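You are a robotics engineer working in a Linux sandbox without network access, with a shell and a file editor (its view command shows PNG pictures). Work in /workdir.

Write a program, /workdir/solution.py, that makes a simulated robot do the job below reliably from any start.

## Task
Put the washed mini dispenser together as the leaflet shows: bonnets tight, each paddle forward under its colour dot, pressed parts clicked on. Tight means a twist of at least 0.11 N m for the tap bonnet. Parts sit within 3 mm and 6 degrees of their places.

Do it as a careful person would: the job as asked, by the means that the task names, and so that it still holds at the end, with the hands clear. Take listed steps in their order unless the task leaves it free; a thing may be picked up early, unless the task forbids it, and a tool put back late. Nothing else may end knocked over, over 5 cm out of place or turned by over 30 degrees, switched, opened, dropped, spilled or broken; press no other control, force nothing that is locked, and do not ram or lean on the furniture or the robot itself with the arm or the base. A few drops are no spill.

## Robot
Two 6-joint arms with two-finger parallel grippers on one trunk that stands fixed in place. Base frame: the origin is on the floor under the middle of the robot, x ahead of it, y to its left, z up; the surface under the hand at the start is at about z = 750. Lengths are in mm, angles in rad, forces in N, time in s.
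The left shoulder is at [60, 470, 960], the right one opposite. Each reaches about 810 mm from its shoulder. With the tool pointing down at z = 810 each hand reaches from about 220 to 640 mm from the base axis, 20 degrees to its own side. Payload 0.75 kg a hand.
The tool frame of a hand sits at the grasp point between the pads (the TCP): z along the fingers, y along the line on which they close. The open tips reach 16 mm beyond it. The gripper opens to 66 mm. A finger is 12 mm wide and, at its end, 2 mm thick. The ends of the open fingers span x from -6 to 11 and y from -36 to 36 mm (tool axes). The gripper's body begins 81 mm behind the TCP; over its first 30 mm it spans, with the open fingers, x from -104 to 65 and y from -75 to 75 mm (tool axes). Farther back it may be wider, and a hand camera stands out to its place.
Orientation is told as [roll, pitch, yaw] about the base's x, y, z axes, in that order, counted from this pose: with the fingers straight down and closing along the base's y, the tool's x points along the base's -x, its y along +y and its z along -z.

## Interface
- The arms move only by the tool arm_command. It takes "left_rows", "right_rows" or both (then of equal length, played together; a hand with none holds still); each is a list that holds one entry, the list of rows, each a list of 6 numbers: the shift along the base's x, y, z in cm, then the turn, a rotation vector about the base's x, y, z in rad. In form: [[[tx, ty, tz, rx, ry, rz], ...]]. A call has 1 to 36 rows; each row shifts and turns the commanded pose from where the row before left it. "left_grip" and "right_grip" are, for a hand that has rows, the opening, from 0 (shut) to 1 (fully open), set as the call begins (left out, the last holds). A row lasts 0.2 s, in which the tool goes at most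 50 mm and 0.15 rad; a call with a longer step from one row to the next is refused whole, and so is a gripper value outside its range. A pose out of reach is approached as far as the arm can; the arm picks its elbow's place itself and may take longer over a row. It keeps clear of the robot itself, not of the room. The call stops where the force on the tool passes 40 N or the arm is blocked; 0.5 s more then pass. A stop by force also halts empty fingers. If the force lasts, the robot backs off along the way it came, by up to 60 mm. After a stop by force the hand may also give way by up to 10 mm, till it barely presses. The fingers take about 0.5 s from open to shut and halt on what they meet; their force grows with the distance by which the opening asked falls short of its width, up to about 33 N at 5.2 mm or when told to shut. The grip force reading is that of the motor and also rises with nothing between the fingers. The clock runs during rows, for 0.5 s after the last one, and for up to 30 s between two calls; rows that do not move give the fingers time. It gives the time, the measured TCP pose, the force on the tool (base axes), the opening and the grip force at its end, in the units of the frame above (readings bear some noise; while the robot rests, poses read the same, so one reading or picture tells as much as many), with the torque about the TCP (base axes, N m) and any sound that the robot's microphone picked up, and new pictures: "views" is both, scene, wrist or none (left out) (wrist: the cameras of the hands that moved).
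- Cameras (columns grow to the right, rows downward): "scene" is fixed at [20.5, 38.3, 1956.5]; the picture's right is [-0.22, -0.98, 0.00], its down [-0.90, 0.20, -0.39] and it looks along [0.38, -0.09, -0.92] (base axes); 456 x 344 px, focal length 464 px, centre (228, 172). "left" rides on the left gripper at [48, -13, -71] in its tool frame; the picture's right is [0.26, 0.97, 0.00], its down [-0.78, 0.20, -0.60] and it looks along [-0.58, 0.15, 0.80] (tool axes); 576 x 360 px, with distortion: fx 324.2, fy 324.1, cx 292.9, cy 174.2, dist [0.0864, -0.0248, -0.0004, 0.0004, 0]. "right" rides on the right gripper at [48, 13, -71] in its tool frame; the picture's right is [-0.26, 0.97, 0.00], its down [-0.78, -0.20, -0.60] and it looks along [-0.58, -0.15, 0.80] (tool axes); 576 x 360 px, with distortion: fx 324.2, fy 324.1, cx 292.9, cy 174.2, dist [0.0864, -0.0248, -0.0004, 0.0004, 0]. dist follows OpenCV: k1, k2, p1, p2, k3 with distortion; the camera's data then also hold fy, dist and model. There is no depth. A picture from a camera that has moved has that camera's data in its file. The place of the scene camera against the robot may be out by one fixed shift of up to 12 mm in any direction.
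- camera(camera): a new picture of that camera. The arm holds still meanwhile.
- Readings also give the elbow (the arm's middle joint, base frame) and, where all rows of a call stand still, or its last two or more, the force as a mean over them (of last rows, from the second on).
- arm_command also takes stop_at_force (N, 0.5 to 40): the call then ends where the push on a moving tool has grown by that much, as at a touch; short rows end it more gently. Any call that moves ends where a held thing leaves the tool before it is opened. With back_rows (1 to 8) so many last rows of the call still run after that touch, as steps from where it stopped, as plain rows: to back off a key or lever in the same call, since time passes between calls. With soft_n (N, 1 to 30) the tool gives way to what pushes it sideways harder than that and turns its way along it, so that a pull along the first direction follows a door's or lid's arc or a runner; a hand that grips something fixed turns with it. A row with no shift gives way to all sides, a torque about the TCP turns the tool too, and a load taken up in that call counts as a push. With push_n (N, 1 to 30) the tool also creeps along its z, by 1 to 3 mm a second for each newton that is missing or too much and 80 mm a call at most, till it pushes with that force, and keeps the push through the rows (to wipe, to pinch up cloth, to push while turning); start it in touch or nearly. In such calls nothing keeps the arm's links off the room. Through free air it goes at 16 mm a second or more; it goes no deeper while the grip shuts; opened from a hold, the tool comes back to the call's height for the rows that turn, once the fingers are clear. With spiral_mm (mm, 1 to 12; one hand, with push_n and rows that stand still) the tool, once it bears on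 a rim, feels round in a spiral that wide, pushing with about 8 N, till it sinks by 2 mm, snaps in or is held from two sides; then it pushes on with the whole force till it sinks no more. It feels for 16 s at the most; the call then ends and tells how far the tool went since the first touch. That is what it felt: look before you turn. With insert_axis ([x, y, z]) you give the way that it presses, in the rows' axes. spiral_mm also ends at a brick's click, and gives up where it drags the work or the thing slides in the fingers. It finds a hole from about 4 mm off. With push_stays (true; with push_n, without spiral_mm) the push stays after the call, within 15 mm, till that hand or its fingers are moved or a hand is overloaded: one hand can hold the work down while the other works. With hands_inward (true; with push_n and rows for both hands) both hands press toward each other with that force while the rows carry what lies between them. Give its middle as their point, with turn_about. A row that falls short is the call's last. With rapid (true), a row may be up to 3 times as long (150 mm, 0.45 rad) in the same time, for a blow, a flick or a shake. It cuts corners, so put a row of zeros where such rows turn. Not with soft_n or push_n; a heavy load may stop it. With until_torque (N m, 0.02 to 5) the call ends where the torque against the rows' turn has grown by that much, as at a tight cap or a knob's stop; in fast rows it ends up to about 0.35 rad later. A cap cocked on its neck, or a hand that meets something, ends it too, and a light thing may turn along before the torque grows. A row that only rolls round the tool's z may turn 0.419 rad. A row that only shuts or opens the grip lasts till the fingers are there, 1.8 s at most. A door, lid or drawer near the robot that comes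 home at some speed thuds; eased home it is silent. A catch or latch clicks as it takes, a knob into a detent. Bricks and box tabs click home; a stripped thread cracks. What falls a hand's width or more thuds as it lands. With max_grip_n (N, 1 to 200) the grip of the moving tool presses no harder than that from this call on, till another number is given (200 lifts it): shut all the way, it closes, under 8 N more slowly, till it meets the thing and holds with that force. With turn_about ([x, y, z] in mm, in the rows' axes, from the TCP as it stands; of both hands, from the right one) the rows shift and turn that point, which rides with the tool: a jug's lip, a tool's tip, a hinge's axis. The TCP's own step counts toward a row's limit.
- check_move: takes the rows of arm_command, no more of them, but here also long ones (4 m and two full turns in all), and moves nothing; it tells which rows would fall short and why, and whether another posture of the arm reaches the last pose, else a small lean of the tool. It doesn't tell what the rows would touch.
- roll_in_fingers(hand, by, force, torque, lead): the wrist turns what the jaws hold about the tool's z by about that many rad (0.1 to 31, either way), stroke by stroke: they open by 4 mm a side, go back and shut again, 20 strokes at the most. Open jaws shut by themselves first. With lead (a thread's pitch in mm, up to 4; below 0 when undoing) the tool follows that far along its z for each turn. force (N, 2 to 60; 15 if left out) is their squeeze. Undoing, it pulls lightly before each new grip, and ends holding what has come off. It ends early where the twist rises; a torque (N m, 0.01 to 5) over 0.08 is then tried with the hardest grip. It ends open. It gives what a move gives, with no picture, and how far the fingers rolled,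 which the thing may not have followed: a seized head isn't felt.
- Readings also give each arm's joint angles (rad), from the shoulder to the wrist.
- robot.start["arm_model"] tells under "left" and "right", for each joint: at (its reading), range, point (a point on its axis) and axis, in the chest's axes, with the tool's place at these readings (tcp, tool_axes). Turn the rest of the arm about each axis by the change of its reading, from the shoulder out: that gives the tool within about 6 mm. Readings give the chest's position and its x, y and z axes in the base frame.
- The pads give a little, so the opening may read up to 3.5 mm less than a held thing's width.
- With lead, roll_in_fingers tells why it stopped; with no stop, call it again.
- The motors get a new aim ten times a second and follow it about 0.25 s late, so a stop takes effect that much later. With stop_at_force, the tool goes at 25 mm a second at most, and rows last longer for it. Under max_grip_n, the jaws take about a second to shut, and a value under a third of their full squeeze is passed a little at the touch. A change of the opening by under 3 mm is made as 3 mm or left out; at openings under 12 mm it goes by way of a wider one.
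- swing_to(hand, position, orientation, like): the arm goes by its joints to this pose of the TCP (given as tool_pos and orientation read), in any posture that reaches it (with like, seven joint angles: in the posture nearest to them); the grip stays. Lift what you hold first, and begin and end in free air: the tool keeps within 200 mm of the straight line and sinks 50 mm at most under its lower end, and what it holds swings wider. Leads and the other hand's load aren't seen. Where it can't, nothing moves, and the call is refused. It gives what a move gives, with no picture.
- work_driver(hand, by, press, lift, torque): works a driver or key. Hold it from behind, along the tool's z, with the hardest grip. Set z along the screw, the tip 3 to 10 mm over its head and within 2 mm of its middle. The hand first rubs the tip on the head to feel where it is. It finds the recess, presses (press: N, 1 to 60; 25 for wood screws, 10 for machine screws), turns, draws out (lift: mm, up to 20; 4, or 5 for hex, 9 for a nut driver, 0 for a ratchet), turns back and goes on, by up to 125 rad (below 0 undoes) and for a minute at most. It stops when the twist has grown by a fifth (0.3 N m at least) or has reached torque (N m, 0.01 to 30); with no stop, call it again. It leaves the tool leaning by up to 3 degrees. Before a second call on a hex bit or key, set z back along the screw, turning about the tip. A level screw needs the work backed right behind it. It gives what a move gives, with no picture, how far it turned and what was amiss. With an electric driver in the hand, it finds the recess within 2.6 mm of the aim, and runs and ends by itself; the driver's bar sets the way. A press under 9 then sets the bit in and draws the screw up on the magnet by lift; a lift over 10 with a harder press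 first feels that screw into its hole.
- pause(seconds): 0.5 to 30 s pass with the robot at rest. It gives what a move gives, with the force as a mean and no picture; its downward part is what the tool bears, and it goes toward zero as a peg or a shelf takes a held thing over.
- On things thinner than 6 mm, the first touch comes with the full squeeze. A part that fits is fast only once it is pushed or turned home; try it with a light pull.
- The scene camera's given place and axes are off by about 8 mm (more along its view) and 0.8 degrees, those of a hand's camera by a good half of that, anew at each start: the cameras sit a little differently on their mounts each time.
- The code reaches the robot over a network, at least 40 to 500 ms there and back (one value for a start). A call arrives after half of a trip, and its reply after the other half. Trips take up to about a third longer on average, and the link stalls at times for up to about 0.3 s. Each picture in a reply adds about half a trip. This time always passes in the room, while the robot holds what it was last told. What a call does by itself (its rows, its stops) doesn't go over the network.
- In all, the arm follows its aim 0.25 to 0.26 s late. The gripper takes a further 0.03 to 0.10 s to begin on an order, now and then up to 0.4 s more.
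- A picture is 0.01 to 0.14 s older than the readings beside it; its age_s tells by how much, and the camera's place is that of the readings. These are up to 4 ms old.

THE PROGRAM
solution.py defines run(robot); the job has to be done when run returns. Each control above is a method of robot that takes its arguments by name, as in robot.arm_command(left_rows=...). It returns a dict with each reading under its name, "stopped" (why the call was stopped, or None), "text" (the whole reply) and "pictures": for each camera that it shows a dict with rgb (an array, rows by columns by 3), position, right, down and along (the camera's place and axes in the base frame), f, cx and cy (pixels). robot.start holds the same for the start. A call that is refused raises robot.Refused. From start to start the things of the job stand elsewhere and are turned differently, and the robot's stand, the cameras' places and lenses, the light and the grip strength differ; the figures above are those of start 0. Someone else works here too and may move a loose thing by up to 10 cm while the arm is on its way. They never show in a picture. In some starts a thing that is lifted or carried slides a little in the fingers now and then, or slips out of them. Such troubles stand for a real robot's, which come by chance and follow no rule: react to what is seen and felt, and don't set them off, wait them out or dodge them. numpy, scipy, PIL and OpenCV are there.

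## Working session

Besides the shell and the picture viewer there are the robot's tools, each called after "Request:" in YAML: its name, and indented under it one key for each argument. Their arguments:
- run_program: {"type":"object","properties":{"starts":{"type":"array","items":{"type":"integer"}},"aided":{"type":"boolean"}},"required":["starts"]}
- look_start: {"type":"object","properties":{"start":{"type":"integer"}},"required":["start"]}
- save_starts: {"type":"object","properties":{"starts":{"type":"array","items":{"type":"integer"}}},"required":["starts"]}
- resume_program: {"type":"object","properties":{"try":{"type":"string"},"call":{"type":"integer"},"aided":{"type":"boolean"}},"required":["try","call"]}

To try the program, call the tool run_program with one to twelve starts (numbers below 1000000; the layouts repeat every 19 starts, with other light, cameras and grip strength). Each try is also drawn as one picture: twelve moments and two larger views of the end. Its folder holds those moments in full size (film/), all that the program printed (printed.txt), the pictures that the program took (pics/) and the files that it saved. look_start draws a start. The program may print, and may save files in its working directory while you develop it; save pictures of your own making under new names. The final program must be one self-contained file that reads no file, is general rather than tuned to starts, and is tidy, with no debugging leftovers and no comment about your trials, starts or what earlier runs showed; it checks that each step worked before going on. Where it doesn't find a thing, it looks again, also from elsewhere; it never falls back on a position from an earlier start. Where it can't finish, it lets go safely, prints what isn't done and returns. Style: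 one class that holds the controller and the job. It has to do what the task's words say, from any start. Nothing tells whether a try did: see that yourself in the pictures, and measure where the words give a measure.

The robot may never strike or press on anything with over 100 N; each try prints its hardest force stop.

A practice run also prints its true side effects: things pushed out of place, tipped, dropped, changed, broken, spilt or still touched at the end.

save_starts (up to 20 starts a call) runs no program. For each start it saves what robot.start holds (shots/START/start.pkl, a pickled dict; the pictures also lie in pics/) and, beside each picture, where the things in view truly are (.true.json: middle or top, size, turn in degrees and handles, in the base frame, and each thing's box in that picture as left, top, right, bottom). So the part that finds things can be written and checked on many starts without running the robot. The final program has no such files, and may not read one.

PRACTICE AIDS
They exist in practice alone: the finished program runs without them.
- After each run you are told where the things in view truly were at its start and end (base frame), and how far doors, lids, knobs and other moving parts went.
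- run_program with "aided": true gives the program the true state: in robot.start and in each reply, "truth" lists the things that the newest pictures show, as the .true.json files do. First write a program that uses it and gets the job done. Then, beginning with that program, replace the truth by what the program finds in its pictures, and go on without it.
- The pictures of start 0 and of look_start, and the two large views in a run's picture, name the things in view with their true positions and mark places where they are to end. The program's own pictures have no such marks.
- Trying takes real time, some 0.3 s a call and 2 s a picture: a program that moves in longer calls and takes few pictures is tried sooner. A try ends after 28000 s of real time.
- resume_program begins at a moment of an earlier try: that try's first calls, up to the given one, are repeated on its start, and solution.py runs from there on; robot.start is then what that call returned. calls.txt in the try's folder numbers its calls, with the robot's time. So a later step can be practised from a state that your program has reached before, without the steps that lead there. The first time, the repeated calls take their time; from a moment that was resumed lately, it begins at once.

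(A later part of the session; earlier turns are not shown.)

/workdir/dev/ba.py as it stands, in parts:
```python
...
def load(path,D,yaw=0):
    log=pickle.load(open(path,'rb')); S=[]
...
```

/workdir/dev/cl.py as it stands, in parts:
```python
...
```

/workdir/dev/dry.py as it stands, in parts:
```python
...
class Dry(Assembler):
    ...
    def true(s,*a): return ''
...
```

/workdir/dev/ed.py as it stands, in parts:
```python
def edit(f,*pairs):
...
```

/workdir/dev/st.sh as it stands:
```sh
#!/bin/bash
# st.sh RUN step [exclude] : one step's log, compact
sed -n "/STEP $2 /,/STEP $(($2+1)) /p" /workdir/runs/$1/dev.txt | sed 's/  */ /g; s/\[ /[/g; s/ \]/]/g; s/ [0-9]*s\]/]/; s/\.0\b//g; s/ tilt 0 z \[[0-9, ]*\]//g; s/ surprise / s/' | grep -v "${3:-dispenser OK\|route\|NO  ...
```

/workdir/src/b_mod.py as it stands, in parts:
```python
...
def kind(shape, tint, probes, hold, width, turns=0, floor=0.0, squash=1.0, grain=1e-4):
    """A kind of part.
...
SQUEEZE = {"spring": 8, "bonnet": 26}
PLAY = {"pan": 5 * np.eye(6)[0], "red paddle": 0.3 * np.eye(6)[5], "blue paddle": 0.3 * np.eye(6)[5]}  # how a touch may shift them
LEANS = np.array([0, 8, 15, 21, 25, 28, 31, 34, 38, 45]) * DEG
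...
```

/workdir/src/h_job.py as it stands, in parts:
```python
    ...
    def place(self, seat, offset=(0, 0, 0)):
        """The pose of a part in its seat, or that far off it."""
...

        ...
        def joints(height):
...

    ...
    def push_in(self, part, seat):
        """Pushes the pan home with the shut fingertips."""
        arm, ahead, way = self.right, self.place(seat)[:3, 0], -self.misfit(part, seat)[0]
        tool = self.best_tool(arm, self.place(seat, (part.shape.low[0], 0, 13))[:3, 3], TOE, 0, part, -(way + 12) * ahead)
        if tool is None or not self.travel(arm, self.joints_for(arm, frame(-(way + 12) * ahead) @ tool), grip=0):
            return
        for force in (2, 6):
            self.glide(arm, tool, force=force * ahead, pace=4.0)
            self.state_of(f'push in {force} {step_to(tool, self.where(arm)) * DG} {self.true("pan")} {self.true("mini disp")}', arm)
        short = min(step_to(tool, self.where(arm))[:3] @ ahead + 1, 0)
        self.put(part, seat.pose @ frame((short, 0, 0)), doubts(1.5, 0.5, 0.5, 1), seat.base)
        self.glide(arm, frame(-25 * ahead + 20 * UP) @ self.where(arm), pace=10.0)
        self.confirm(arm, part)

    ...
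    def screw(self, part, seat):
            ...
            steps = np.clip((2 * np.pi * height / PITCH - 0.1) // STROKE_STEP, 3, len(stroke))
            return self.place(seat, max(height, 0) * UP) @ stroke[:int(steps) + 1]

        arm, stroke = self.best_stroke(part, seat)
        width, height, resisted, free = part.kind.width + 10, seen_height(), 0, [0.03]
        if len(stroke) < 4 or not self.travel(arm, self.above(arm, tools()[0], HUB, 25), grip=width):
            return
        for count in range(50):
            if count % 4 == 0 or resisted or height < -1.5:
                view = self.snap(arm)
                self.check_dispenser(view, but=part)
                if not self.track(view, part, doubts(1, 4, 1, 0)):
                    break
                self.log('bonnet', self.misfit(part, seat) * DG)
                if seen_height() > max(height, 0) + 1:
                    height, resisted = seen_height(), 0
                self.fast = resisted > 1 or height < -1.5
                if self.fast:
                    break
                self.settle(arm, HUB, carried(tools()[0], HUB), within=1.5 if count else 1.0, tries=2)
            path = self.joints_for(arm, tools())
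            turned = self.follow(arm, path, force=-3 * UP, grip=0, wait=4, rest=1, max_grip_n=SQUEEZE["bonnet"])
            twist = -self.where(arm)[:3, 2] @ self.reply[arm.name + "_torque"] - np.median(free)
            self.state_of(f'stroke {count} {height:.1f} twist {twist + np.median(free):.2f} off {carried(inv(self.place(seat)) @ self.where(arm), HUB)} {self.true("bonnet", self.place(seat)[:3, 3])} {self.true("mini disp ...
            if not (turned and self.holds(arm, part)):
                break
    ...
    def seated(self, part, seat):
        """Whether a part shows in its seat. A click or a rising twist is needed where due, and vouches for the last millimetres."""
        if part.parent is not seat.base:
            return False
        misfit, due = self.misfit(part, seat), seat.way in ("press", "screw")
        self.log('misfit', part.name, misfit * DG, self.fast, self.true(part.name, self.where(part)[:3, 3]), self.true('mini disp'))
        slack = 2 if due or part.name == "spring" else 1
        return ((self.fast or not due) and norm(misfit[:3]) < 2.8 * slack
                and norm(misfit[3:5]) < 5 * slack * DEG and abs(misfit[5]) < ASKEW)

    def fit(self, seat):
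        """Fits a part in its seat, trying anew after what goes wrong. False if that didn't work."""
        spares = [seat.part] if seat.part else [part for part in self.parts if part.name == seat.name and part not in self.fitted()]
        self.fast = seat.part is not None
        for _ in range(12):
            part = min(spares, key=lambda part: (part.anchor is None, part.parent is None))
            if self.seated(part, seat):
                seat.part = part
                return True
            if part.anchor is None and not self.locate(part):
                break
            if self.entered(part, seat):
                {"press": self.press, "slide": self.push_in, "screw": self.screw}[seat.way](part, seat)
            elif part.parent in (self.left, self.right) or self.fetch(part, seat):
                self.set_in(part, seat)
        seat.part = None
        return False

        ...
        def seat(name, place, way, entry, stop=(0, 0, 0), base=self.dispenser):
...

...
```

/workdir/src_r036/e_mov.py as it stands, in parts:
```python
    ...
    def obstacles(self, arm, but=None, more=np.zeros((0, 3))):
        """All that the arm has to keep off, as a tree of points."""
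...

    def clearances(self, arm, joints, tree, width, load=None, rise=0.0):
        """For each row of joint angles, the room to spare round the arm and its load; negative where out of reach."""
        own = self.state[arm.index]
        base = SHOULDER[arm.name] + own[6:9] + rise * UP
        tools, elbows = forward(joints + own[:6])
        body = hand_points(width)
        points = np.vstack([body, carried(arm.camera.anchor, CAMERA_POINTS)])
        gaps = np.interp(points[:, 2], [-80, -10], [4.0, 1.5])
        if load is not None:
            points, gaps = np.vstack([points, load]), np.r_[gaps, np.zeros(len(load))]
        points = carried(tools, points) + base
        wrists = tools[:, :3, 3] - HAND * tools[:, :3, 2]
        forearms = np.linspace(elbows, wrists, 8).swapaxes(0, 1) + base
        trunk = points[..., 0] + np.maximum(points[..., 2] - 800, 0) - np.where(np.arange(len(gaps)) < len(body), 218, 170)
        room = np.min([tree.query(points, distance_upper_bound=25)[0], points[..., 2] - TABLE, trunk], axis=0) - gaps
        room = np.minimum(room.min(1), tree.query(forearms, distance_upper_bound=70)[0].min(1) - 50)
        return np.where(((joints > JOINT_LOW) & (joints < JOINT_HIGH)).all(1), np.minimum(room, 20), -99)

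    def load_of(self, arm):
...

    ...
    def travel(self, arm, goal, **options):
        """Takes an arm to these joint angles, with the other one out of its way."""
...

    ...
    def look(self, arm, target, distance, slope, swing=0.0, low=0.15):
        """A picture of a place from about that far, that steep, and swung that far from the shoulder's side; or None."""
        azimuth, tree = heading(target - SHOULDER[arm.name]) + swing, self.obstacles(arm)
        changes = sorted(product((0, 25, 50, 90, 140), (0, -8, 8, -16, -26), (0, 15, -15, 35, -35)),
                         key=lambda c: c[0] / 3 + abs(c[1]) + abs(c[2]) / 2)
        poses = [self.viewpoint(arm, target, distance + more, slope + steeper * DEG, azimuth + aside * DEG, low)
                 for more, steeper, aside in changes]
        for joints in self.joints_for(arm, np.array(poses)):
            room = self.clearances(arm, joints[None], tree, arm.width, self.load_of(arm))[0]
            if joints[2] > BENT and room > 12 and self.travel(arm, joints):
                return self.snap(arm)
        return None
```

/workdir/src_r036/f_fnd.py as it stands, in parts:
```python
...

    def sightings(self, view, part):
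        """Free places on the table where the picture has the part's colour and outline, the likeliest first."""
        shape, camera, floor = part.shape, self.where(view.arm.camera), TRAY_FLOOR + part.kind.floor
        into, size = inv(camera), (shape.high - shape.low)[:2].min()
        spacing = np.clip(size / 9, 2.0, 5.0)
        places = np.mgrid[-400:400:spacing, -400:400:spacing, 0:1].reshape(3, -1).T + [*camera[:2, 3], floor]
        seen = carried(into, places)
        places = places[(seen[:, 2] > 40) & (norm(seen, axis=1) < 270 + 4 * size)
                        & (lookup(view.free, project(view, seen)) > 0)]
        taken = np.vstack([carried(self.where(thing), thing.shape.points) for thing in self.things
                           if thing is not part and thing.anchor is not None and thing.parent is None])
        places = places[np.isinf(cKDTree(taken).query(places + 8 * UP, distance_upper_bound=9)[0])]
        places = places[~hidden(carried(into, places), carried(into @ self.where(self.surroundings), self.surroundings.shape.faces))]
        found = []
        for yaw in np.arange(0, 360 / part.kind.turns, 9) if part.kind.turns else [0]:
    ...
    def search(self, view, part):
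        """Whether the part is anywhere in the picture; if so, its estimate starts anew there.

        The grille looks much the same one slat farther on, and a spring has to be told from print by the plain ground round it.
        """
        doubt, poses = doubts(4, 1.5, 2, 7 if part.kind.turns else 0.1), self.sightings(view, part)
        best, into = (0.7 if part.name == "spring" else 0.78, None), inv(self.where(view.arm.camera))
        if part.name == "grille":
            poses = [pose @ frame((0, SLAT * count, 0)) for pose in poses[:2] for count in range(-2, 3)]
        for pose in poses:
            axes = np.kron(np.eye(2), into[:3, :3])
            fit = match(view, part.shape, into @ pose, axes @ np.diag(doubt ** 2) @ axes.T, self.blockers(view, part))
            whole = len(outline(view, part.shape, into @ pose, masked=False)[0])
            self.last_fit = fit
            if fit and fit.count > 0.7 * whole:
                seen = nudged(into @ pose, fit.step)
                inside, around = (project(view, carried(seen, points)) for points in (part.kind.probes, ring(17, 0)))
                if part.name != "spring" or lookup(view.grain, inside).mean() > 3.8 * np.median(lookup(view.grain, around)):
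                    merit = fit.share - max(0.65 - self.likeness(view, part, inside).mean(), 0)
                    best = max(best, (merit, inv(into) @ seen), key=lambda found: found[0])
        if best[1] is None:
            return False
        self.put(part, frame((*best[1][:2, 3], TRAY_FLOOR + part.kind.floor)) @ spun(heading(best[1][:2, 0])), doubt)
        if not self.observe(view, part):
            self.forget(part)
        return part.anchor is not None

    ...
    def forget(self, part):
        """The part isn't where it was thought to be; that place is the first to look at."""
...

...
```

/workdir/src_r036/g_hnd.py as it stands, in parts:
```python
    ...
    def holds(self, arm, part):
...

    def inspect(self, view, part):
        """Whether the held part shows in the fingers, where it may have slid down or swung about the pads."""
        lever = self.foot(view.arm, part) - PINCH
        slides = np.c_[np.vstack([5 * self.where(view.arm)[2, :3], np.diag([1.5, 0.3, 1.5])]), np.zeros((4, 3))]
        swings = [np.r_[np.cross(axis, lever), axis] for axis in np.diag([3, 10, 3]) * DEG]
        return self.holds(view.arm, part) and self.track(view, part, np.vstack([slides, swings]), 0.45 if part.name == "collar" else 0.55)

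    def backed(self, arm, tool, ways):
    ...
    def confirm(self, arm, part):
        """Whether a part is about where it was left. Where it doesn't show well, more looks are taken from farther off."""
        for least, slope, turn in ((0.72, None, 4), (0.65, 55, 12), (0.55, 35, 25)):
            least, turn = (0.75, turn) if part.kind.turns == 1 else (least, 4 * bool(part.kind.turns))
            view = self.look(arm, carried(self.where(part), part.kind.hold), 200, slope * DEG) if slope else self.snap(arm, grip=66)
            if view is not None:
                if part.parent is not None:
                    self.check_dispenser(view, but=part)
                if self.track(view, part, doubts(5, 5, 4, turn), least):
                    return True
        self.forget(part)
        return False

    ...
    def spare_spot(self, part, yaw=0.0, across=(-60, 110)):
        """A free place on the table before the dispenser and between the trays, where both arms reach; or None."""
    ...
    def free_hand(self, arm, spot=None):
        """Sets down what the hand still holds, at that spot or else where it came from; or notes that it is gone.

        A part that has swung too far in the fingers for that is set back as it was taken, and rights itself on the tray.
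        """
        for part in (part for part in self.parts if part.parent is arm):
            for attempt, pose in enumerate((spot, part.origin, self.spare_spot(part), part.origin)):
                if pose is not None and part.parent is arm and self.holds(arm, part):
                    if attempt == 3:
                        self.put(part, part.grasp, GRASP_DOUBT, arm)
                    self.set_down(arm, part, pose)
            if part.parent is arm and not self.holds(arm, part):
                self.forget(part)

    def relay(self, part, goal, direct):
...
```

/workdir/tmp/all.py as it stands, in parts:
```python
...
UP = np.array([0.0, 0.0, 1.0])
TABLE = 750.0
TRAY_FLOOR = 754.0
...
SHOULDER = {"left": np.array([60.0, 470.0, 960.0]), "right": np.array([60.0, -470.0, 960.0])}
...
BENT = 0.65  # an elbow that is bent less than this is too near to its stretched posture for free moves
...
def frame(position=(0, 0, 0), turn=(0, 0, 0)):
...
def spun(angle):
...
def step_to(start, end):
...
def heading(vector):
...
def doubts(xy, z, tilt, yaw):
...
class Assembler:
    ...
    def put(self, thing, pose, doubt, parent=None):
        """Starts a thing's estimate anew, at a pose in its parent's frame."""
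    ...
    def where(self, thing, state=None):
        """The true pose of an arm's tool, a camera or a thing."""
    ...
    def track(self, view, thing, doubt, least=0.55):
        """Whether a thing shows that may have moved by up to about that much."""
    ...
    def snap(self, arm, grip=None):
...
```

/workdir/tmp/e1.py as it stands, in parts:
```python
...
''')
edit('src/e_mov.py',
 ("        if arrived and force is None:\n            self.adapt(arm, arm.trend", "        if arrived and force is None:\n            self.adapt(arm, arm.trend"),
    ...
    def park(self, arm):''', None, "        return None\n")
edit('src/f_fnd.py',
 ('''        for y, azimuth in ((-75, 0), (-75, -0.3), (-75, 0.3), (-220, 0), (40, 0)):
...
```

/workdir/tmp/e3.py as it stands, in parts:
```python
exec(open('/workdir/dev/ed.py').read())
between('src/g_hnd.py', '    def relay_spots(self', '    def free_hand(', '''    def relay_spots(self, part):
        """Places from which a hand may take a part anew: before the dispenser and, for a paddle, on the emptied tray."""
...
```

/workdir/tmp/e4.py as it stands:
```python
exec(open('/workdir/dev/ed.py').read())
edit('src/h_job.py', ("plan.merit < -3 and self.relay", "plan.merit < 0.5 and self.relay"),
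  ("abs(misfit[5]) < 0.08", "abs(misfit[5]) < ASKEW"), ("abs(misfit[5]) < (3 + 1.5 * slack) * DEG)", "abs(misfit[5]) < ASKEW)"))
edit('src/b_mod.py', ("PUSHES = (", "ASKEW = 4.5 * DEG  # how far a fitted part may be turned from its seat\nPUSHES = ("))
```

```bash
cd /workdir && dev/st.sh 036_start140 11 xxxx 330 | grep 'stroke' | sed 's/<\[[0-9, -]*\] yaw -8[67]>//' | tail -15;  dev/st.sh 036_start147 10 xxxx 330 | grep 'stroke' | tail -17; python3 dev/cl.py 036_start140 478:484 right 1 | cut -c1-220
```

```text
[487] stroke 10 1.6 twist 0.01 off [-0.95 0.29 18.01] <[370, -104, 924] yaw 109> <[459, -52, 870] yaw -88> F [7.6 8.7 -2.6] w 32 q3 1.34 lag [-6. -7. -3. 10. 15. 3.] Tz 0.01 
[489] stroke 11 1.1 twist 0.00 off [-1.93 1.26 19.63] <[370, -104, 924] yaw 30> <[459, -52, 870] yaw -88> F [10.2 11.9 1.9] w 32 q3 1.34 lag [-8. -2. -3. 8. 15. 2.] Tz 0 
[494] stroke 12 0.7 twist 0.07 off [-0.49 -0.58 16.4] <[370, -104, 923] yaw -51> <[459, -52, 870] yaw -88> F [5. 5.4 -3.7] w 31.2 q3 1.33 lag [-4. -11. 1. 10. 9. -1.] Tz 0.07 
[496] stroke 13 0.2 twist 0.20 off [-0.74 0.36 20.04] <[370, -104, 923] yaw -82> <[459, -52, 870] yaw -88> F [-3.6 -4.5 0.1] w 32.2 q3 1.32 lag [-3. 16. -4. 3. 7. 20.] Tz 0.2 
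[501] stroke 14 0 twist 0.05 off [0.19 -0.24 17.43] <[370, -104, 923] yaw -91> <[459, -52, 870] yaw -88> F [-2.3 -4.7 -6.] w 31.7 q3 1.32 lag [-2. 11. -4. 5. 8. 7.] Tz 0.05 
[504] stroke 15 -0.1 twist 0.15 off [0.07 0.57 17.99] <[370, -103, 923] yaw -91> <[458, -52, 870] yaw -88> F [-1.7 -2.1 0.2] w 31.7 q3 1.31 lag [-3. 9. 1. 5. 5. 10.] Tz 0.15 
[507] stroke 16 -0.2 twist 0.05 off [-0.36 0.01 16.92] <[370, -103, 923] yaw -91> <[458, -52, 870] yaw -88> F [4.7 5.9 5.5] w 31.7 q3 1.32 lag [-3. 10. -4. 5. 7. 11.] Tz 0.05 
[510] stroke 17 -0.4 twist 0.12 off [-0.24 0.57 17.5] <[370, -103, 923] yaw -91> <[458, -52, 870] yaw -88> F [5.3 3.7 5.] w 31.7 q3 1.32 lag [-3. 11. -3. 3. 8. 8.] Tz 0.12 
[513] stroke 18 -0.5 twist 0.10 off [0.22 0.49 17.21] <[370, -103, 923] yaw -91> <[458, -52, 870] yaw -88> F [3.4 3. 2.5] w 31.7 q3 1.32 lag [-3. 11. -3. 5. 10. 11.] Tz 0.1 
[516] stroke 19 -0.6 twist 0.15 off [-0.42 0.26 17.31] <[369, -103, 923] yaw -91> <[458, -52, 870] yaw -88> F [1. 1. 1.3] w 31.7 q3 1.32 lag [-3. 12. -4. 5. 8. 9.] Tz 0.15 
[520] stroke 20 -0.8 twist 0.11 off [-0.28 0.42 16.13] <[369, -103, 923] yaw -91> <[458, -52, 870] yaw -88> F [3.9 2.6 1.2] w 31.5 q3 1.31 lag [-2. 7. -1. 3. 6. 13.] Tz 0.11 
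[523] stroke 21 -0.9 twist 0.02 off [-0.87 0.56 16.83] <[369, -102, 923] yaw -91> <[458, -52, 870] yaw -88> F [5.4 5.6 5.] w 31.7 q3 1.31 lag [-3. 8. -0. 1. 3. 9.] Tz 0.02 
[526] stroke 22 -1 twist 0.08 off [-0.38 -0.26 16.65] <[369, -102, 923] yaw -92> <[458, -51, 870] yaw -88> F [4. 3.5 1.8] w 31.5 q3 1.32 lag [-2. 9. -3. 3. 5. 11.] Tz 0.08 
[529] stroke 23 -1.2 twist 0.17 off [-2.18 0.85 15.87] <[368, -101, 923] yaw -92> <[458, -51, 870] yaw -88> F [0.2 0.3 -0.7] w 31.5 q3 1.32 lag [-5. 9. -5. 1. 6. 17.] Tz 0.17 
[532] stroke 24 -1.3 twist 0.21 off [-1.94 0.41 15.87] <[368, -101, 923] yaw -92> <[457, -51, 870] yaw -89> F [4.8 4.3 4.2] w 31.5 q3 1.32 lag [-3. 10. -9. -1. 10. 17.] Tz 0.21 
[423] stroke 10 2 twist -0.02 off [-0.66 0.83 20.7] <[460, -42, 925] yaw -75> <[550, -90, 870] yaw -90> F [-9.8 -12.1 1.5] w 31.9 q3 0.94 lag [2. 31. -0. -2. 1. 6.] Tz 0.13 
[425] stroke 11 1.6 twist 0.10 off [-0.14 0.81 20.41] <[460, -42, 924] yaw -145> <[550, -90, 870] yaw -90> F [-6.2 -8.3 1.7] w 31.4 q3 0.96 lag [4. 38. -13. -4. 16. 13.] Tz 0.09 
[428] stroke 12 1.2 twist -0.00 off [-0.09 0.05 19.38] <[460, -42, 924] yaw 143> <[550, -90, 870] yaw -90> F [-9.2 -13.3 0.] w 32.2 q3 0.94 lag [4. 31. -3. -4. 3. 8.] Tz 0.12 
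[430] stroke 13 0.8 twist -0.06 off [1.45 0.23 20.4] <[460, -42, 923] yaw 69> <[550, -90, 870] yaw -90> F [-6.3 -11.2 0.2] w 31.4 q3 0.95 lag [5. 34. -5. -0. 11. 7.] Tz 0.1 
[432] stroke 14 0.4 twist 0.13 off [0.86 -0.08 19.62] <[460, -42, 923] yaw 6> <[550, -90, 870] yaw -90> F [-7.8 -11.5 0.6] w 32.2 q3 1.02 lag [4. 29. 3. -1. -1. 16.] Tz 0.24 
[434] stroke 15 0 twist 0.08 off [0.4 0.27 20.26] <[460, -42, 923] yaw -10> <[550, -90, 870] yaw -90> F [-9. -9.3 3.9] w 31.9 q3 1.24 lag [3. 31. 1. -3. 0. 16.] Tz 0.12 
[438] stroke 16 -0.1 twist 0.08 off [-1.03 0.24 15.68] <[460, -42, 923] yaw -10> <[550, -90, 870] yaw -90> F [-7.6 -7.3 0.3] w 31.4 q3 1.24 lag [3. 26. -2. -9. 1. 19.] Tz 0.2 
[440] stroke 17 -0.2 twist 0.06 off [0.46 0.85 18.7] <[460, -42, 923] yaw -10> <[550, -90, 870] yaw -90> F [-6.4 -6.8 1.3] w 31.6 q3 1.24 lag [3. 27. 4. -5. 0. 15.] Tz 0.12 
[442] stroke 18 -0.4 twist 0.06 off [-0.37 -0.23 17.48] <[460, -42, 923] yaw -10> <[550, -90, 870] yaw -90> F [-5.4 -5.7 3.6] w 31.6 q3 1.25 lag [3. 31. -7. -4. 7. 14.] Tz 0.11 
[444] stroke 19 -0.5 twist 0.11 off [-0.51 0.82 17.97] <[460, -42, 923] yaw -10> <[550, -90, 870] yaw -90> F [-5.2 -5.4 2.9] w 31.6 q3 1.24 lag [1. 29. -2. -2. 4. 12.] Tz 0.16 
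[448] stroke 20 -0.6 twist 0.08 off [-1.4 -0.43 14.11] <[460, -42, 923] yaw -10> <[550, -90, 870] yaw -90> F [-7.9 -7.7 0.5] w 31.4 q3 1.25 lag [3. 26. -8. -9. 5. 21.] Tz 0.15 
[450] stroke 21 -0.8 twist 0.12 off [0.25 0.93 19.03] <[460, -42, 923] yaw -10> <[550, -90, 870] yaw -90> F [-6.4 -7.7 3.2] w 31.6 q3 1.24 lag [1. 30. -2. 0. 7. 10.] Tz 0.16 
[452] stroke 22 -0.9 twist 0.09 off [0.5 0.71 19.06] <[460, -42, 923] yaw -10> <[550, -90, 870] yaw -90> F [-0.9 -1.1 5.5] w 31.6 q3 1.24 lag [1. 30. -2. 2. 7. 7.] Tz 0.13 
[454] stroke 23 -1 twist 0.08 off [-0.2 -0.12 19.12] <[460, -42, 923] yaw -10> <[550, -90, 870] yaw -90> F [-7.2 -8.7 2.4] w 31.6 q3 1.25 lag [3. 32. -4. -5. 4. 21.] Tz 0.11 
[458] stroke 24 -1.2 twist -0.02 off [-0.46 0.25 16.64] <[460, -42, 923] yaw -10> <[550, -90, 870] yaw -90> F [-10.1 -11.3 1.9] w 31.6 q3 1.23 lag [2. 27. -2. -4. 2. 13.] Tz 0.07 
[460] stroke 25 -1.3 twist 0.06 off [-0.33 0.48 18.32] <[460, -41, 923] yaw -10> <[550, -90, 870] yaw -90> F [-9.8 -9.7 2.3] w 31.6 q3 1.24 lag [2. 32. -6. -4. 8. 15.] Tz 0.07 
[462] stroke 26 -1.4 twist 0.09 off [-1.21 -0.69 16.76] <[460, -41, 923] yaw -10> <[550, -90, 870] yaw -90> F [-10.2 -10.5 0.4] w 31.6 q3 1.24 lag [2. 29. -3. -4. -3. 18.] Tz 0.1 
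478 rows 32 sum [ -1.5   -5.92   2.95   4.97   0.19 -80.1 ] {'max_grip_n': 26, 'right_grip': 0.0} 
     pos [373.2, -102.6, 943.5] ori [  1.26  -3.09 -38.39] F [8.5, 11.1, 3.8] w 31.5 q [0.888, 0.45, 1.328, -0.056, 1.34, 1.569] None None
[[ 0.    0.    0.    0.    0.    0.  ]
 [ 0.    0.    0.    0.    0.    0.  ]
 [ 0.    0.    0.    0.    0.    0.  ]
 [ 0.    0.    0.    0.    0.    0.  ]
 [-0.7  -0.29 -8.5  -0.52  0.41 -0.02]
 [ 1.2   0.28 -3.37 -0.66  0.39 -0.22]
 [-1.   -0.54  7.56  0.79 -0.48  0.02]
 [ 0.13 -0.17 -0.    0.24  0.01 -4.01]
 [ 0.13 -0.17 -0.    0.24  0.01 -4.01]
 [ 0.11 -0.18 -0.    0.24  0.01 -3.99]
 [ 0.11 -0.18 -0.    0.24  0.01 -3.99]
 [ 0.08 -0.2  -0.    0.24  0.01 -3.99]
 [ 0.08 -0.2  -0.    0.24  0.01 -3.99]
 [ 0.05 -0.21 -0.01  0.24  0.01 -3.99]
 [ 0.05 -0.21 -0.01  0.24  0.01 -3.99]
 [ 0.03 -0.21 -0.01  0.24  0.01 -3.99]
 [ 0.03 -0.21 -0.01  0.24  0.01 -3.99]
 [-0.   -0.21 -0.01  0.24  0.01 -3.99]
 [-0.   -0.21 -0.01  0.24  0.01 -3.99]
 [-0.88 -1.08 -1.65 -0.24  0.2   0.04]
 [-0.22 -0.44 -0.36  0.17  0.04 -4.01]
 [-0.22 -0.44 -0.36  0.17  0.03 -4.01]
 [-0.06 -0.2  -0.01  0.22 -0.01 -3.99]
 [-0.06 -0.2  -0.01  0.22 -0.01 -3.99]
 [ 0.44  0.53  7.56  0.73 -0.6   0.04]
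 [-0.27 -0.41  1.1   0.35 -0.02 -4.01]
 [-0.27 -0.41  1.09  0.35 -0.02 -4.01]
 [-0.12 -0.18 -0.02  0.27  0.05 -3.99]
 [-0.07 -0.11 -0.01  0.16  0.03 -2.39]
 [-0.03 -0.05 -0.    0.08  0.01 -1.12]
 [-0.01 -0.02 -0.    0.03  0.01 -0.48]
 [ 0.    0.    0.    0.    0.    0.  ]]
479 rows 28 sum [ 1.46  5.96 -3.4  -5.34 -0.62 80.06] {'right_grip': 0.6515151515151515} 
     pos [372.0, -99.0, 942.8] ori [-2.12 -2.01 41.49] F [-2.5, -3.6, -2.5] w 43.4 q [0.888, 0.456, 1.319, -0.042, 1.34, 0.173] None None
[[ 0.    0.    0.    0.    0.    0.  ]
 [ 0.    0.    0.    0.    0.    0.  ]
 [ 1.67  2.57 -8.25 -0.75 -0.03  0.29]
 [ 0.79  0.08 -1.4  -0.28  0.42  3.88]
 [ 0.79  0.07 -1.4  -0.24  0.42  3.88]
 [-0.01  0.74  0.02 -0.18 -0.11  4.08]
 [-0.01  0.74  0.03 -0.19 -0.11  4.08]
 [-0.28 -0.34  9.16  0.79 -0.65 -0.04]
 [ 0.25  0.43  0.37 -0.23 -0.1   4.01]
 [ 0.24  0.43  0.37 -0.23 -0.11  4.01]
 [ 0.03  0.21  0.01 -0.28 -0.07  3.99]
 [ 0.03  0.21  0.01 -0.28 -0.07  3.99]
 [-1.24 -1.5  -2.39 -0.34  0.28 -0.04]
 [ 0.    0.21  0.01 -0.26 -0.04  4.01]
 [ 0.    0.21  0.01 -0.26 -0.04  4.01]
 [-0.03  0.21  0.01 -0.26 -0.04  3.99]
 [-0.03  0.21  0.01 -0.26 -0.04  3.99]
 [-0.05  0.21  0.01 -0.26 -0.04  3.99]
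 [-0.05  0.21  0.01 -0.26 -0.04  3.99]
 [-0.08  0.2   0.   -0.26 -0.04  3.99]
 [-0.08  0.2   0.   -0.26 -0.04  3.99]
 [-0.11  0.18  0.   -0.26 -0.04  3.99]
 [-0.11  0.18  0.   -0.26 -0.04  3.99]
 [-0.13  0.17  0.   -0.26 -0.04  3.99]
 [-0.08  0.1   0.   -0.16 -0.03  2.39]
 [-0.04  0.05  0.   -0.07 -0.01  1.12]
 [-0.02  0.02  0.   -0.03 -0.01  0.48]
 [ 0.    0.    0.    0.    0.    0.  ]]
480 rows 32 sum [ -1.46  -5.95   2.96   4.98   0.2  -80.09] {'max_grip_n': 26, 'right_grip': 0.0} 
     pos [372.7, -102.3, 942.4] ori [  1.38  -2.98 -37.99] F [4.0, 6.1, -2.4] w 32.0 q [0.888, 0.449, 1.332, -0.054, 1.337, 1.562] None None
[[ 0.    0.    0.    0.    0.    0.  ]
 [ 0.    0.    0.    0.    0.    0.  ]
 [ 0.    0.    0.    0.    0.    0.  ]
 [ 0.    0.    0.    0.    0.    0.  ]
 [-1.22 -0.37 -8.96 -0.49  0.53 -0.06]
 [ 1.74  0.33 -2.91 -0.7   0.27 -0.05]
 [-0.99 -0.54  7.56  0.79 -0.48 -0.1 ]
 [ 0.13 -0.17 -0.    0.24  0.01 -4.01]
 [ 0.13 -0.17 -0.    0.24  0.01 -4.01]
 [ 0.11 -0.18 -0.    0.24  0.01 -3.99]
 [ 0.11 -0.18 -0.    0.24  0.01 -3.99]
 [ 0.08 -0.2  -0.    0.24  0.01 -3.99]
 [ 0.08 -0.2  -0.    0.24  0.01 -3.99]
 [ 0.05 -0.21 -0.01  0.24  0.01 -3.99]
 [ 0.05 -0.21 -0.01  0.24  0.01 -3.99]
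 [ 0.03 -0.21 -0.01  0.24  0.01 -3.99]
 [ 0.03 -0.21 -0.01  0.24  0.01 -3.99]
 [-0.   -0.21 -0.01  0.24  0.01 -3.99]
 [-0.   -0.21 -0.01  0.24  0.01 -3.99]
 [-0.88 -1.08 -1.65 -0.24  0.2   0.04]
 [-0.22 -0.44 -0.36  0.17  0.04 -4.01]
 [-0.22 -0.44 -0.36  0.17  0.03 -4.01]
 [-0.06 -0.2  -0.01  0.22 -0.01 -3.99]
 [-0.06 -0.2  -0.01  0.22 -0.01 -3.99]
 [ 0.44  0.54  7.56  0.73 -0.6   0.04]
 [-0.27 -0.41  1.1   0.35 -0.02 -4.01]
 [-0.27 -0.41  1.09  0.35 -0.02 -4.01]
 [-0.12 -0.18 -0.02  0.27  0.05 -3.99]
 [-0.07 -0.11 -0.01  0.16  0.03 -2.39]
 [-0.03 -0.05 -0.    0.08  0.01 -1.12]
 [-0.01 -0.02 -0.    0.03  0.01 -0.48]
 [ 0.    0.    0.    0.    0.    0.  ]]
481 rows 28 sum [ 1.46  5.96 -3.4  -5.34 -0.63 80.06] {'right_grip': 0.6515151515151515} 
     pos [372.3, -98.8, 942.2] ori [-2.12 -1.89 41.6 ] F [-3.6, -3.6, -2.2] w 43.2 q [0.888, 0.457, 1.319, -0.044, 1.339, 0.171] None None
[[ 0.    0.    0.    0.    0.    0.  ]
 [ 0.    0.    0.    0.    0.    0.  ]
 [ 1.09  2.49 -8.54 -0.71  0.05  0.67]
 [ 1.07  0.12 -1.25 -0.29  0.37  3.69]
 [ 1.07  0.11 -1.26 -0.27  0.37  3.69]
 [-0.01  0.74  0.02 -0.18 -0.11  4.08]
 [-0.01  0.74  0.03 -0.19 -0.11  4.08]
 [-0.28 -0.34  9.16  0.79 -0.65 -0.04]
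 [ 0.25  0.43  0.37 -0.23 -0.1   4.01]
 [ 0.25  0.43  0.37 -0.23 -0.11  4.01]
 [ 0.03  0.21  0.01 -0.28 -0.07  3.99]
 [ 0.03  0.21  0.01 -0.28 -0.07  3.99]
 [-1.24 -1.51 -2.39 -0.34  0.28 -0.04]
 [ 0.    0.21  0.01 -0.26 -0.04  4.01]
 [ 0.    0.21  0.01 -0.26 -0.04  4.01]
 [-0.03  0.21  0.01 -0.26 -0.04  3.99]
 [-0.03  0.21  0.01 -0.26 -0.04  3.99]
 [-0.05  0.21  0.01 -0.26 -0.04  3.99]
 [-0.05  0.21  0.01 -0.26 -0.04  3.99]
 [-0.08  0.2   0.   -0.26 -0.04  3.99]
 [-0.08  0.2   0.   -0.26 -0.04  3.99]
 [-0.11  0.18  0.   -0.26 -0.04  3.99]
 [-0.11  0.18  0.   -0.26 -0.04  3.99]
 [-0.13  0.17  0.   -0.26 -0.04  3.99]
 [-0.08  0.1   0.   -0.16 -0.03  2.39]
 [-0.04  0.05  0.   -0.07 -0.01  1.12]
 [-0.02  0.02  0.   -0.03 -0.01  0.48]
 [ 0.    0.    0.    0.    0.    0.  ]]
482 rows 1 sum [0. 0. 0. 0. 0. 0.] {'views': 'wrist'} 
     pos [372.4, -98.8, 942.4] ori [-2.12 -2.01 41.6 ] F [-3.7, -3.9, -2.5] w 43.2 q [0.888, 0.457, 1.319, -0.044, 1.339, 0.171] None None
[[0. 0. 0. 0. 0. 0.]]
483 rows 32 sum [ -1.32  -6.13   2.93   4.97   0.18 -80.25] {'max_grip_n': 26, 'right_grip': 0.0} 
     pos [372.3, -102.6, 942.2] ori [  1.6   -3.09 -38.51] F [3.3, 4.1, -3.2] w 32.0 q [0.888, 0.447, 1.335, -0.056, 1.332, 1.571] None None
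[[ 0.    0.    0.    0.    0.    0.  ]
 [ 0.    0.    0.    0.    0.    0.  ]
 [ 0.    0.    0.    0.    0.    0.  ]
 [ 0.    0.    0.    0.    0.    0.  ]
 [-0.16 -1.03 -8.98 -0.56  0.44 -0.12]
 [ 1.79 -0.03 -2.91 -0.62  0.36 -0.42]
 [-1.96  0.29  7.56  0.79 -0.48  0.17]
 [ 0.13 -0.17 -0.    0.24  0.01 -4.01]
 [ 0.13 -0.17 -0.    0.24  0.01 -4.01]
 [ 0.11 -0.18 -0.    0.24  0.01 -3.99]
 [ 0.11 -0.18 -0.    0.24  0.01 -3.99]
 [ 0.08 -0.2  -0.    0.24  0.01 -3.99]
 [ 0.08 -0.2  -0.    0.24  0.01 -3.99]
 [ 0.05 -0.21 -0.01  0.24  0.01 -3.99]
 [ 0.05 -0.21 -0.01  0.24  0.01 -3.99]
 [ 0.03 -0.21 -0.01  0.24  0.01 -3.99]
 [ 0.03 -0.21 -0.01  0.24  0.01 -3.99]
 [-0.   -0.21 -0.01  0.24  0.01 -3.99]
 [-0.   -0.21 -0.01  0.24  0.01 -3.99]
 [-0.89 -1.08 -1.65 -0.24  0.2   0.04]
 [-0.22 -0.44 -0.36  0.17  0.04 -4.01]
 [-0.23 -0.44 -0.36  0.17  0.03 -4.01]
 [-0.06 -0.2  -0.01  0.22 -0.01 -3.99]
 [-0.06 -0.2  -0.01  0.22 -0.01 -3.99]
 [ 0.45  0.54  7.56  0.73 -0.6   0.04]
 [-0.27 -0.41  1.1   0.35 -0.03 -4.01]
 [-0.27 -0.41  1.09  0.35 -0.02 -4.01]
 [-0.12 -0.18 -0.02  0.27  0.05 -3.99]
 [-0.07 -0.11 -0.01  0.16  0.03 -2.39]
 [-0.03 -0.05 -0.    0.08  0.01 -1.12]
 [-0.01 -0.02 -0.    0.03  0.01 -0.48]
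 [ 0.    0.    0.    0.    0.    0.  ]]
484 rows 28 sum [ 1.47  5.96 -3.4  -5.35 -0.63 80.06] {'right_grip': 0.6515151515151515} 
     pos [371.7, -99.2, 942.8] ori [-2.01 -2.01 41.71] F [-2.5, -3.9, -1.7] w 42.9 q [0.888, 0.454, 1.323, -0.042, 1.339, 0.171] None None
[[ 0.    0.    0.    0.    0.    0.  ]
 [ 0.    0.    0.    0.    0.    0.  ]
 [ 1.37  2.65 -7.96 -0.57 -0.17  0.34]
 [ 0.94  0.03 -1.54 -0.38  0.48  3.85]
 [ 0.93  0.03 -1.55 -0.34  0.49  3.85]
 [-0.01  0.74  0.02 -0.18 -0.11  4.08]
 [-0.01  0.74  0.02 -0.19 -0.11  4.08]
 [-0.27 -0.33  9.16  0.79 -0.65 -0.04]
 [ 0.25  0.43  0.37 -0.23 -0.1   4.01]
 [ 0.25  0.43  0.37 -0.23 -0.11  4.01]
 [ 0.03  0.21  0.01 -0.28 -0.06  3.99]
 [ 0.03  0.21  0.01 -0.28 -0.06  3.99]
 [-1.24 -1.51 -2.39 -0.34  0.28 -0.04]
 [ 0.    0.21  0.01 -0.26 -0.04  4.01]
 [ 0.    0.21  0.01 -0.26 -0.04  4.01]
 [-0.03  0.21  0.01 -0.26 -0.04  3.99]
 [-0.03  0.21  0.01 -0.26 -0.04  3.99]
 [-0.05  0.21  0.01 -0.26 -0.04  3.99]
 [-0.05  0.21  0.01 -0.26 -0.04  3.99]
 [-0.08  0.2   0.   -0.26 -0.04  3.99]
 [-0.08  0.2   0.   -0.26 -0.04  3.99]
 [-0.11  0.18  0.   -0.26 -0.04  3.99]
 [-0.11  0.18  0.   -0.26 -0.04  3.99]
 [-0.13  0.17  0.   -0.26 -0.04  3.99]
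 [-0.08  0.1   0.   -0.16 -0.02  2.39]
 [-0.04  0.05  0.   -0.07 -0.01  1.12]
 [-0.02  0.02  0.   -0.03 -0.    0.48]
 [ 0.    0.    0.    0.    0.    0.  ]]
```

```bash
cd /workdir && python3 - <<'E'
exec(open('/workdir/dev/ed.py').read())
edit('src/b_mod.py',
('''PLAY = {''','''LEAST = {"grille": 0.7, "red paddle": 0.75, "blue paddle": 0.75}  # these show much of their outline in a false pose, too
LEEWAY = {"spring": 0.25, "pan": np.array([0.8, 0.6, 0.5, 0.7, 0.25, 0.5])}  # the outlines of these can't tell every way to move
PLAY = {'''))
edit('src/e_mov.py',
('''        trunk = points[..., 0] + np.maximum(points[..., 2] - 800, 0) - np.where(np.arange(len(gaps)) < len(body), 218, 170)
        room = np.min([tree.query(points, distance_upper_bound=25)[0], points[..., 2] - TABLE, trunk], axis=0) - gaps
''','''        x, z = points[..., 0], points[..., 2]
        trunk = x + np.maximum(z - 800, 0) - np.where(np.arange(len(gaps)) < len(body), 218, 170)
        plinth = np.maximum(x - 167, z - 836)
        room = np.min([tree.query(points, distance_upper_bound=25)[0], z - TABLE, trunk, plinth], axis=0) - gaps
'''),
('''        azimuth, tree = heading(target - SHOULDER[arm.name]) + swing, self.obstacles(arm)
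''','''        azimuth, tree, load = heading(target - SHOULDER[arm.name]) + swing, self.obstacles(arm), self.load_of(arm)
'''),
('''            room = self.clearances(arm, joints[None], tree, arm.width, self.load_of(arm))[0]
            if joints[2] > BENT and room > 12 and self.travel(arm, joints):
                return self.snap(arm)
''','''            if joints[2] > BENT and self.clearances(arm, joints[None], tree, 66, load)[0] > 12 and self.travel(arm, joints):
                return self.snap(arm, grip=66 if load is None else None)
'''))
edit('src/f_fnd.py',
('''    def sightings(self, view, part):''','''    def floor_under(self, part, places):
        """The height at which a part rests at these places, on a tray or on the table."""
        x, y = (places - self.where(self.surroundings)[:3, 3]).T[:2]
        return np.where((np.abs(x + 47) < 158) & (np.abs(np.abs(y - 8) - 292) < 155), TRAY_FLOOR + part.kind.floor, TABLE)

    def sightings(self, view, part):'''),
('''        shape, camera, floor = part.shape, self.where(view.arm.camera), TRAY_FLOOR + part.kind.floor
''','''        shape, camera = part.shape, self.where(view.arm.camera)
'''),
('''reshape(3, -1).T + [*camera[:2, 3], floor]
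''','''reshape(3, -1).T + camera[:3, 3]
        places[:, 2] = self.floor_under(part, places)
'''),
('''        doubt, poses = doubts(4, 1.5, 2, 7 if part.kind.turns else 0.1), self.sightings(view, part)
''','''        poses, lost = self.sightings(view, part), part.hint is not None
        doubt = doubts(4, 4 if lost and part.name == "grille" else 1.5, 2, 7 if part.kind.turns else 0.1)
'''),
('''        self.put(part, frame((*best[1][:2, 3], TRAY_FLOOR + part.kind.floor)) @ spun(heading(best[1][:2, 0])), doubt)
''','''        place = best[1][:3, 3]
        self.put(part, frame(place if lost else (*place[:2], self.floor_under(part, place)), heading(best[1][:2, 0]) * UP), doubt)
'''))
edit('src/g_hnd.py',
('''        return self.holds(view.arm, part) and self.track(view, part, np.vstack([slides, swings]), 0.45 if part.name == "collar" else 0.55)
''','''        doubt = np.vstack([slides, swings]) * (LEEWAY["spring"] if part.name == "spring" else 1)
        return self.holds(view.arm, part) and self.track(view, part, doubt, 0.45 if part.name == "collar" else 0.55)
'''),
('''            least, turn = (0.75, turn) if part.kind.turns == 1 else (least, 4 * bool(part.kind.turns))
''','''            doubt = doubts(5, 5, 4, turn if part.kind.turns == 1 else 4 * bool(part.kind.turns)) * LEEWAY.get(part.name, 1)
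'''),
('''                if self.track(view, part, doubts(5, 5, 4, turn), least):''','''                if self.track(view, part, doubt, max(least, LEAST.get(part.name, 0))):'''),
('''        for part in (part for part in self.parts if part.parent is arm):
            for attempt, pose in enumerate((spot, part.origin, self.spare_spot(part), part.origin)):
                if pose is not None and part.parent is arm and self.holds(arm, part):
''','''        def loaded():
            return part.parent is arm and (self.holds(arm, part) or 2 < arm.width < part.kind.width)

        for part in (part for part in self.parts if part.parent is arm):
            for attempt, pose in enumerate((spot, part.origin, self.spare_spot(part), part.origin)):
                if pose is not None and loaded():
'''),
('''            if part.parent is arm and not self.holds(arm, part):
                self.forget(part)
''','''            if part.parent is arm and not loaded():
                self.forget(part)
'''))
edit('src/h_job.py',
('''        short = min(step_to(tool, self.where(arm))[:3] @ ahead + 1, 0)
        self.put(part, seat.pose @ frame((short, 0, 0)), doubts(1.5, 0.5, 0.5, 1), seat.base)
''','''        short = -step_to(tool, self.where(arm))[:3] @ ahead
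        self.fast = short < 5.5
        self.put(part, seat.pose @ frame((0 if self.fast else -short, 0, 0)), doubts(1, 0.5, 0.5, 1), seat.base)
'''),
('''                self.fast = resisted > 1 or height < -1.5
''','''                self.fast = height < (-0.4 if resisted > 1 else -1.4)
'''),
('''            if count % 4 == 0 or resisted or height < -1.5:''','''            if count % 4 == 0 or resisted or height < -1.4:'''),
('''        """Whether a part shows in its seat. A click or a rising twist is needed where due, and vouches for the last millimetres."""''',
 '''        """Whether a part shows in its seat. A click, a rising twist or a stop vouches for the last millimetres."""'''),
('''        slack = 2 if due or part.name == "spring" else 1
''','''        slack = 2 if self.fast or part.name == "spring" else 1
'''),
('''        self.fast = seat.part is not None
''','''        self.fast = seat.part is not None and seat.way == "press"
'''))
E
python3 - <<'E'
import json,glob,numpy as np
lo=np.full(2,1e9); out={}
for f in sorted(glob.glob('/workdir/shots/*/pics/*scene*.true.json')):
    T=json.load(open(f)); T=T if isinstance(T,list) else T.get('things',T)
    d=[t for t in T if 'mini disp' in t['name']]
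    if not d: continue
    c=np.array(d[0]['centre'])
    for t in T:
        if any(k in t['name'] for k in 'baffle collar spike filter pan grille plunger spring bonnet paddle'.split()+['parts tray']):
            r=np.array(t['centre'])-c
            if abs(r[1])<600 and abs(r[0])<300: out.setdefault((t['name'],r[1]>0),[]).append(r[:2])
for k,v in out.items(): print(k,len(v),np.min(v,0),np.max(v,0))
E
```

```text
('bottle collar', np.True_) 39 [-121.  241.] [-72. 271.]
('tap plunger', np.False_) 73 [-175. -207.] [ -78. -157.]
('tap spring', np.False_) 60 [-175. -238.] [ -16. -200.]
('drip pan', np.False_) 39 [  45. -302.] [  74. -271.]
('drip grille', np.False_) 39 [ -41. -308.] [ -12. -274.]
('tank baffle', np.True_) 39 [  6. 240.] [110. 484.]
('bottle spike', np.True_) 39 [-133.  372.] [-86. 406.]
('air filter', np.True_) 38 [-85. 355.] [  5. 396.]
('tap bonnet', np.False_) 78 [-175. -313.] [ -83. -263.]
('red paddle', np.False_) 39 [-143. -368.] [-114. -322.]
('blue paddle', np.False_) 39 [-143. -428.] [-111. -382.]
('parts tray', np.True_) 20 [-66. 293.] [-20. 316.]
('parts tray', np.False_) 29 [ -63. -310.] [ -36. -273.]
('red hot water paddle', np.True_) 4 [286. 457.] [291. 462.]
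```

```bash
cd /workdir && python3 - <<'E'
import json,glob,numpy as np
seen=set()
for f in sorted(glob.glob('/workdir/shots/*/pics/*scene*.true.json')):
    T=json.load(open(f)); T=T if isinstance(T,list) else T.get('things',T)
    n=int(f.split('/')[3])%19
    if n in seen: continue
    seen.add(n)
    c=np.array([t for t in T if 'mini disp' in t['name']][0]['centre'])
    print(n,[(t['name'][-6:],(np.array(t['centre'])-c)[:2].astype(int).tolist(),t.get('foot_top_z',[0])[0], t.get('yaw') if 'tray' in t['name'] else '', t['size'][:2] if 'tray' in t['name'] else '') for t in T if 'baffle' in t['name'] or 'parts tray' in t['name']])
E
```

```text
0 [('baffle', [33, 462], 748.0, '', ''), ('s tray', [-46, 295], 750.0, -90.0, [290.0, 300.0])]
1 [('baffle', [36, 251], 754.0, '', ''), ('s tray', [-51, 304], 750.0, -89.0, [290.0, 300.0])]
10 [('baffle', [31, 249], 754.0, '', ''), ('s tray', [-54, -285], 750.0, -89.0, [290.0, 300.0])]
11 [('baffle', [75, 367], 754.0, '', ''), ('s tray', [-36, -286], 750.0, -92.0, [290.0, 300.0])]
12 [('baffle', [110, 336], 749.0, '', ''), ('s tray', [-52, -280], 750.0, -90.0, [290.0, 300.0])]
13 [('baffle', [30, 250], 754.0, '', ''), ('s tray', [-55, -279], 750.0, -90.0, [290.0, 300.0])]
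14 [('baffle', [40, 240], 754.0, '', ''), ('s tray', [-45, 295], 750.0, -90.0, [290.0, 300.0])]
15 [('baffle', [27, 261], 754.0, '', '')]
16 [('baffle', [53, 258], 754.0, '', ''), ('s tray', [-40, -286], 750.0, -91.0, [290.0, 300.0]), ('s tray', [-41, 295], 750.0, -79.0, [290.0, 300.0])]
17 [('baffle', [28, 262], 754.0, '', ''), ('s tray', [-56, -273], 750.0, -92.0, [290.0, 300.0])]
18 [('baffle', [7, 467], 749.0, '', ''), ('s tray', [-42, 293], 750.0, -87.0, [290.0, 300.0]), ('s tray', [-49, -310], 750.0, -85.0, [290.0, 300.0])]
2 [('baffle', [108, 298], 749.0, '', ''), ('s tray', [-54, -289], 750.0, -94.0, [290.0, 300.0]), ('s tray', [-66, 300], 750.0, -90.0, [290.0, 300.0])]
3 [('baffle', [44, 468], 749.0, '', ''), ('s tray', [-61, -282], 750.0, -90.0, [290.0, 300.0])]
4 [('baffle', [37, 240], 754.0, '', ''), ('s tray', [-48, 296], 750.0, -90.0, [290.0, 300.0])]
5 [('baffle', [22, 256], 754.0, '', ''), ('s tray', [-63, -279], 750.0, -90.0, [290.0, 300.0])]
6 [('baffle', [40, 240], 754.0, '', ''), ('s tray', [-38, -293], 750.0, -87.0, [290.0, 300.0])]
7 [('baffle', [68, 261], 754.0, '', ''), ('s tray', [-47, -284], 750.0, -93.0, [290.0, 300.0])]
8 [('baffle', [71, 484], 750.0, '', ''), ('s tray', [-46, -295], 750.0, -90.0, [290.0, 300.0])]
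9 [('baffle', [71, 406], 754.0, '', ''), ('s tray', [-47, -275], 750.0, -88.0, [290.0, 300.0])]
```

```bash
cd /workdir && python3 - <<'E'
exec(open('/workdir/dev/ed.py').read())
edit('src/f_fnd.py',
('''np.where((np.abs(x + 47) < 158) & (np.abs(np.abs(y - 8) - 292) < 155), TRAY_FLOOR''','''np.where((x > -205) & (np.abs(y - 8) > 137), TRAY_FLOOR'''),
('''on a tray or on the table."""''','''on a tray or on the table before and between the trays."""'''))
E
cat dev/g6.py; cat dev/dall.sh; cat dev/dsum.py | head -30
```

```text
# search of one part in logged survey pictures
exec(open('/workdir/dev/c2.py').read().split('for n,st in starts')[0])
def restore(st,p,skip):
    j=Assembler(Fake(st)); arm=getattr(j,p['h']); arm.width=p['width']; arm.joints=p['joints']
    arm.anchor=p['tool']; arm.camera.anchor=inv(p['tool'])@p['cam']; j.state[:]=0; j.cover*=1e-4
    arm.index=arm.index[:6]
    for i,T in p['things'].items():
        if j.things[i].name not in skip: j.put(j.things[i],T,doubts(.5,.5,.1,.1))
    j.put(j.surroundings,frame(p['things'][0][:3,3]),doubts(.1,.1,.1,.1))
    v=prepare(p['pic']); v.arm=arm; j.mask_fingers(v)
    bright = v.tint[v.smooth[..., 1] > np.median(v.smooth[..., 1])]
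    return j,v
if __name__=='__main__':
  name=sys.argv[1]
  for run in sys.argv[2:]:
    log=pickle.load(open(f'/workdir/runs/{run}/log.pkl','rb')); st=log['start']
    P=[(i,p) for i,p in enumerate(log['pics']) if p['h']=='right' and p['tag']=='' and 1 in p['things']]
    W=[p for p in log['pics'] if p['h']=='right' and p['tag']=='' and 1 not in p['things']][2:]
    vs=[prepare(p['pic']) for p in W]; white=np.mean([np.median(v.tint[v.smooth[..., 1] > np.median(v.smooth[..., 1])],axis=0) for v in vs],0)
    for i,p in P:
        j,v=restore(st,p,[name]); v.arm.white=white; part=[q for q in j.parts if q.name==name][0]; t=time.time(); j.last_fit=None
        ok=j.search(v,part); tr=[u for u in p['truth'] or [] if name in u['name']]
        print(run,i,ok,f'{time.time()-t:.1f}s',*( [f'{j.last_fit.share:.2f}',j.last_fit.count,j.where(part)[:3,3],round(heading(j.where(part)[:2,0])/DEG)] if ok else []),[(u['centre'],u['yaw']) for u in tr])
#!/bin/bash
# dry runs of these layouts, two at a time
cd /workdir; echo "$@" | tr ' ' '\n' | xargs -P2 -I{} sh -c 'timeout 500 python3 dev/d1.py {} > tmp/dry/{}.txt 2>&1'
python3 dev/dsum.py "$@"
import sys,re
for n in sys.argv[1:]:
    L=open(f'/workdir/tmp/dry/{n}.txt').read().split('\n'); out=[]; 
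    for l in L:
        m=re.search(r'STEP (\d+)',l)
        if m: out.append(f'|{m[1]}:')
        m=re.search(r'take (\w)\w+ .*? (-?[\d.]+) lean (\d+) here (\S+) there (\S+) q \[(.*)\]',l)
        if m: out.append(f"{m[1]}{float(m[2]):.0f}/{m[3]}°/{float(m[6].split()[2]):.2f}")
        if 'beyond' in l: out.append('B%d'%float(l.split()[-1]))
        if 'strokes' in l:
            c=max(eval(l[l.index('['):]),key=lambda c:c[2]); out.append(f'S{c[0]}{c[1]}')
        if re.search('FAILED|Error|LEFT|route NONE',l): out.append(l.strip()[:30])
    print(n,' '.join(out),L[-2][:24])
```

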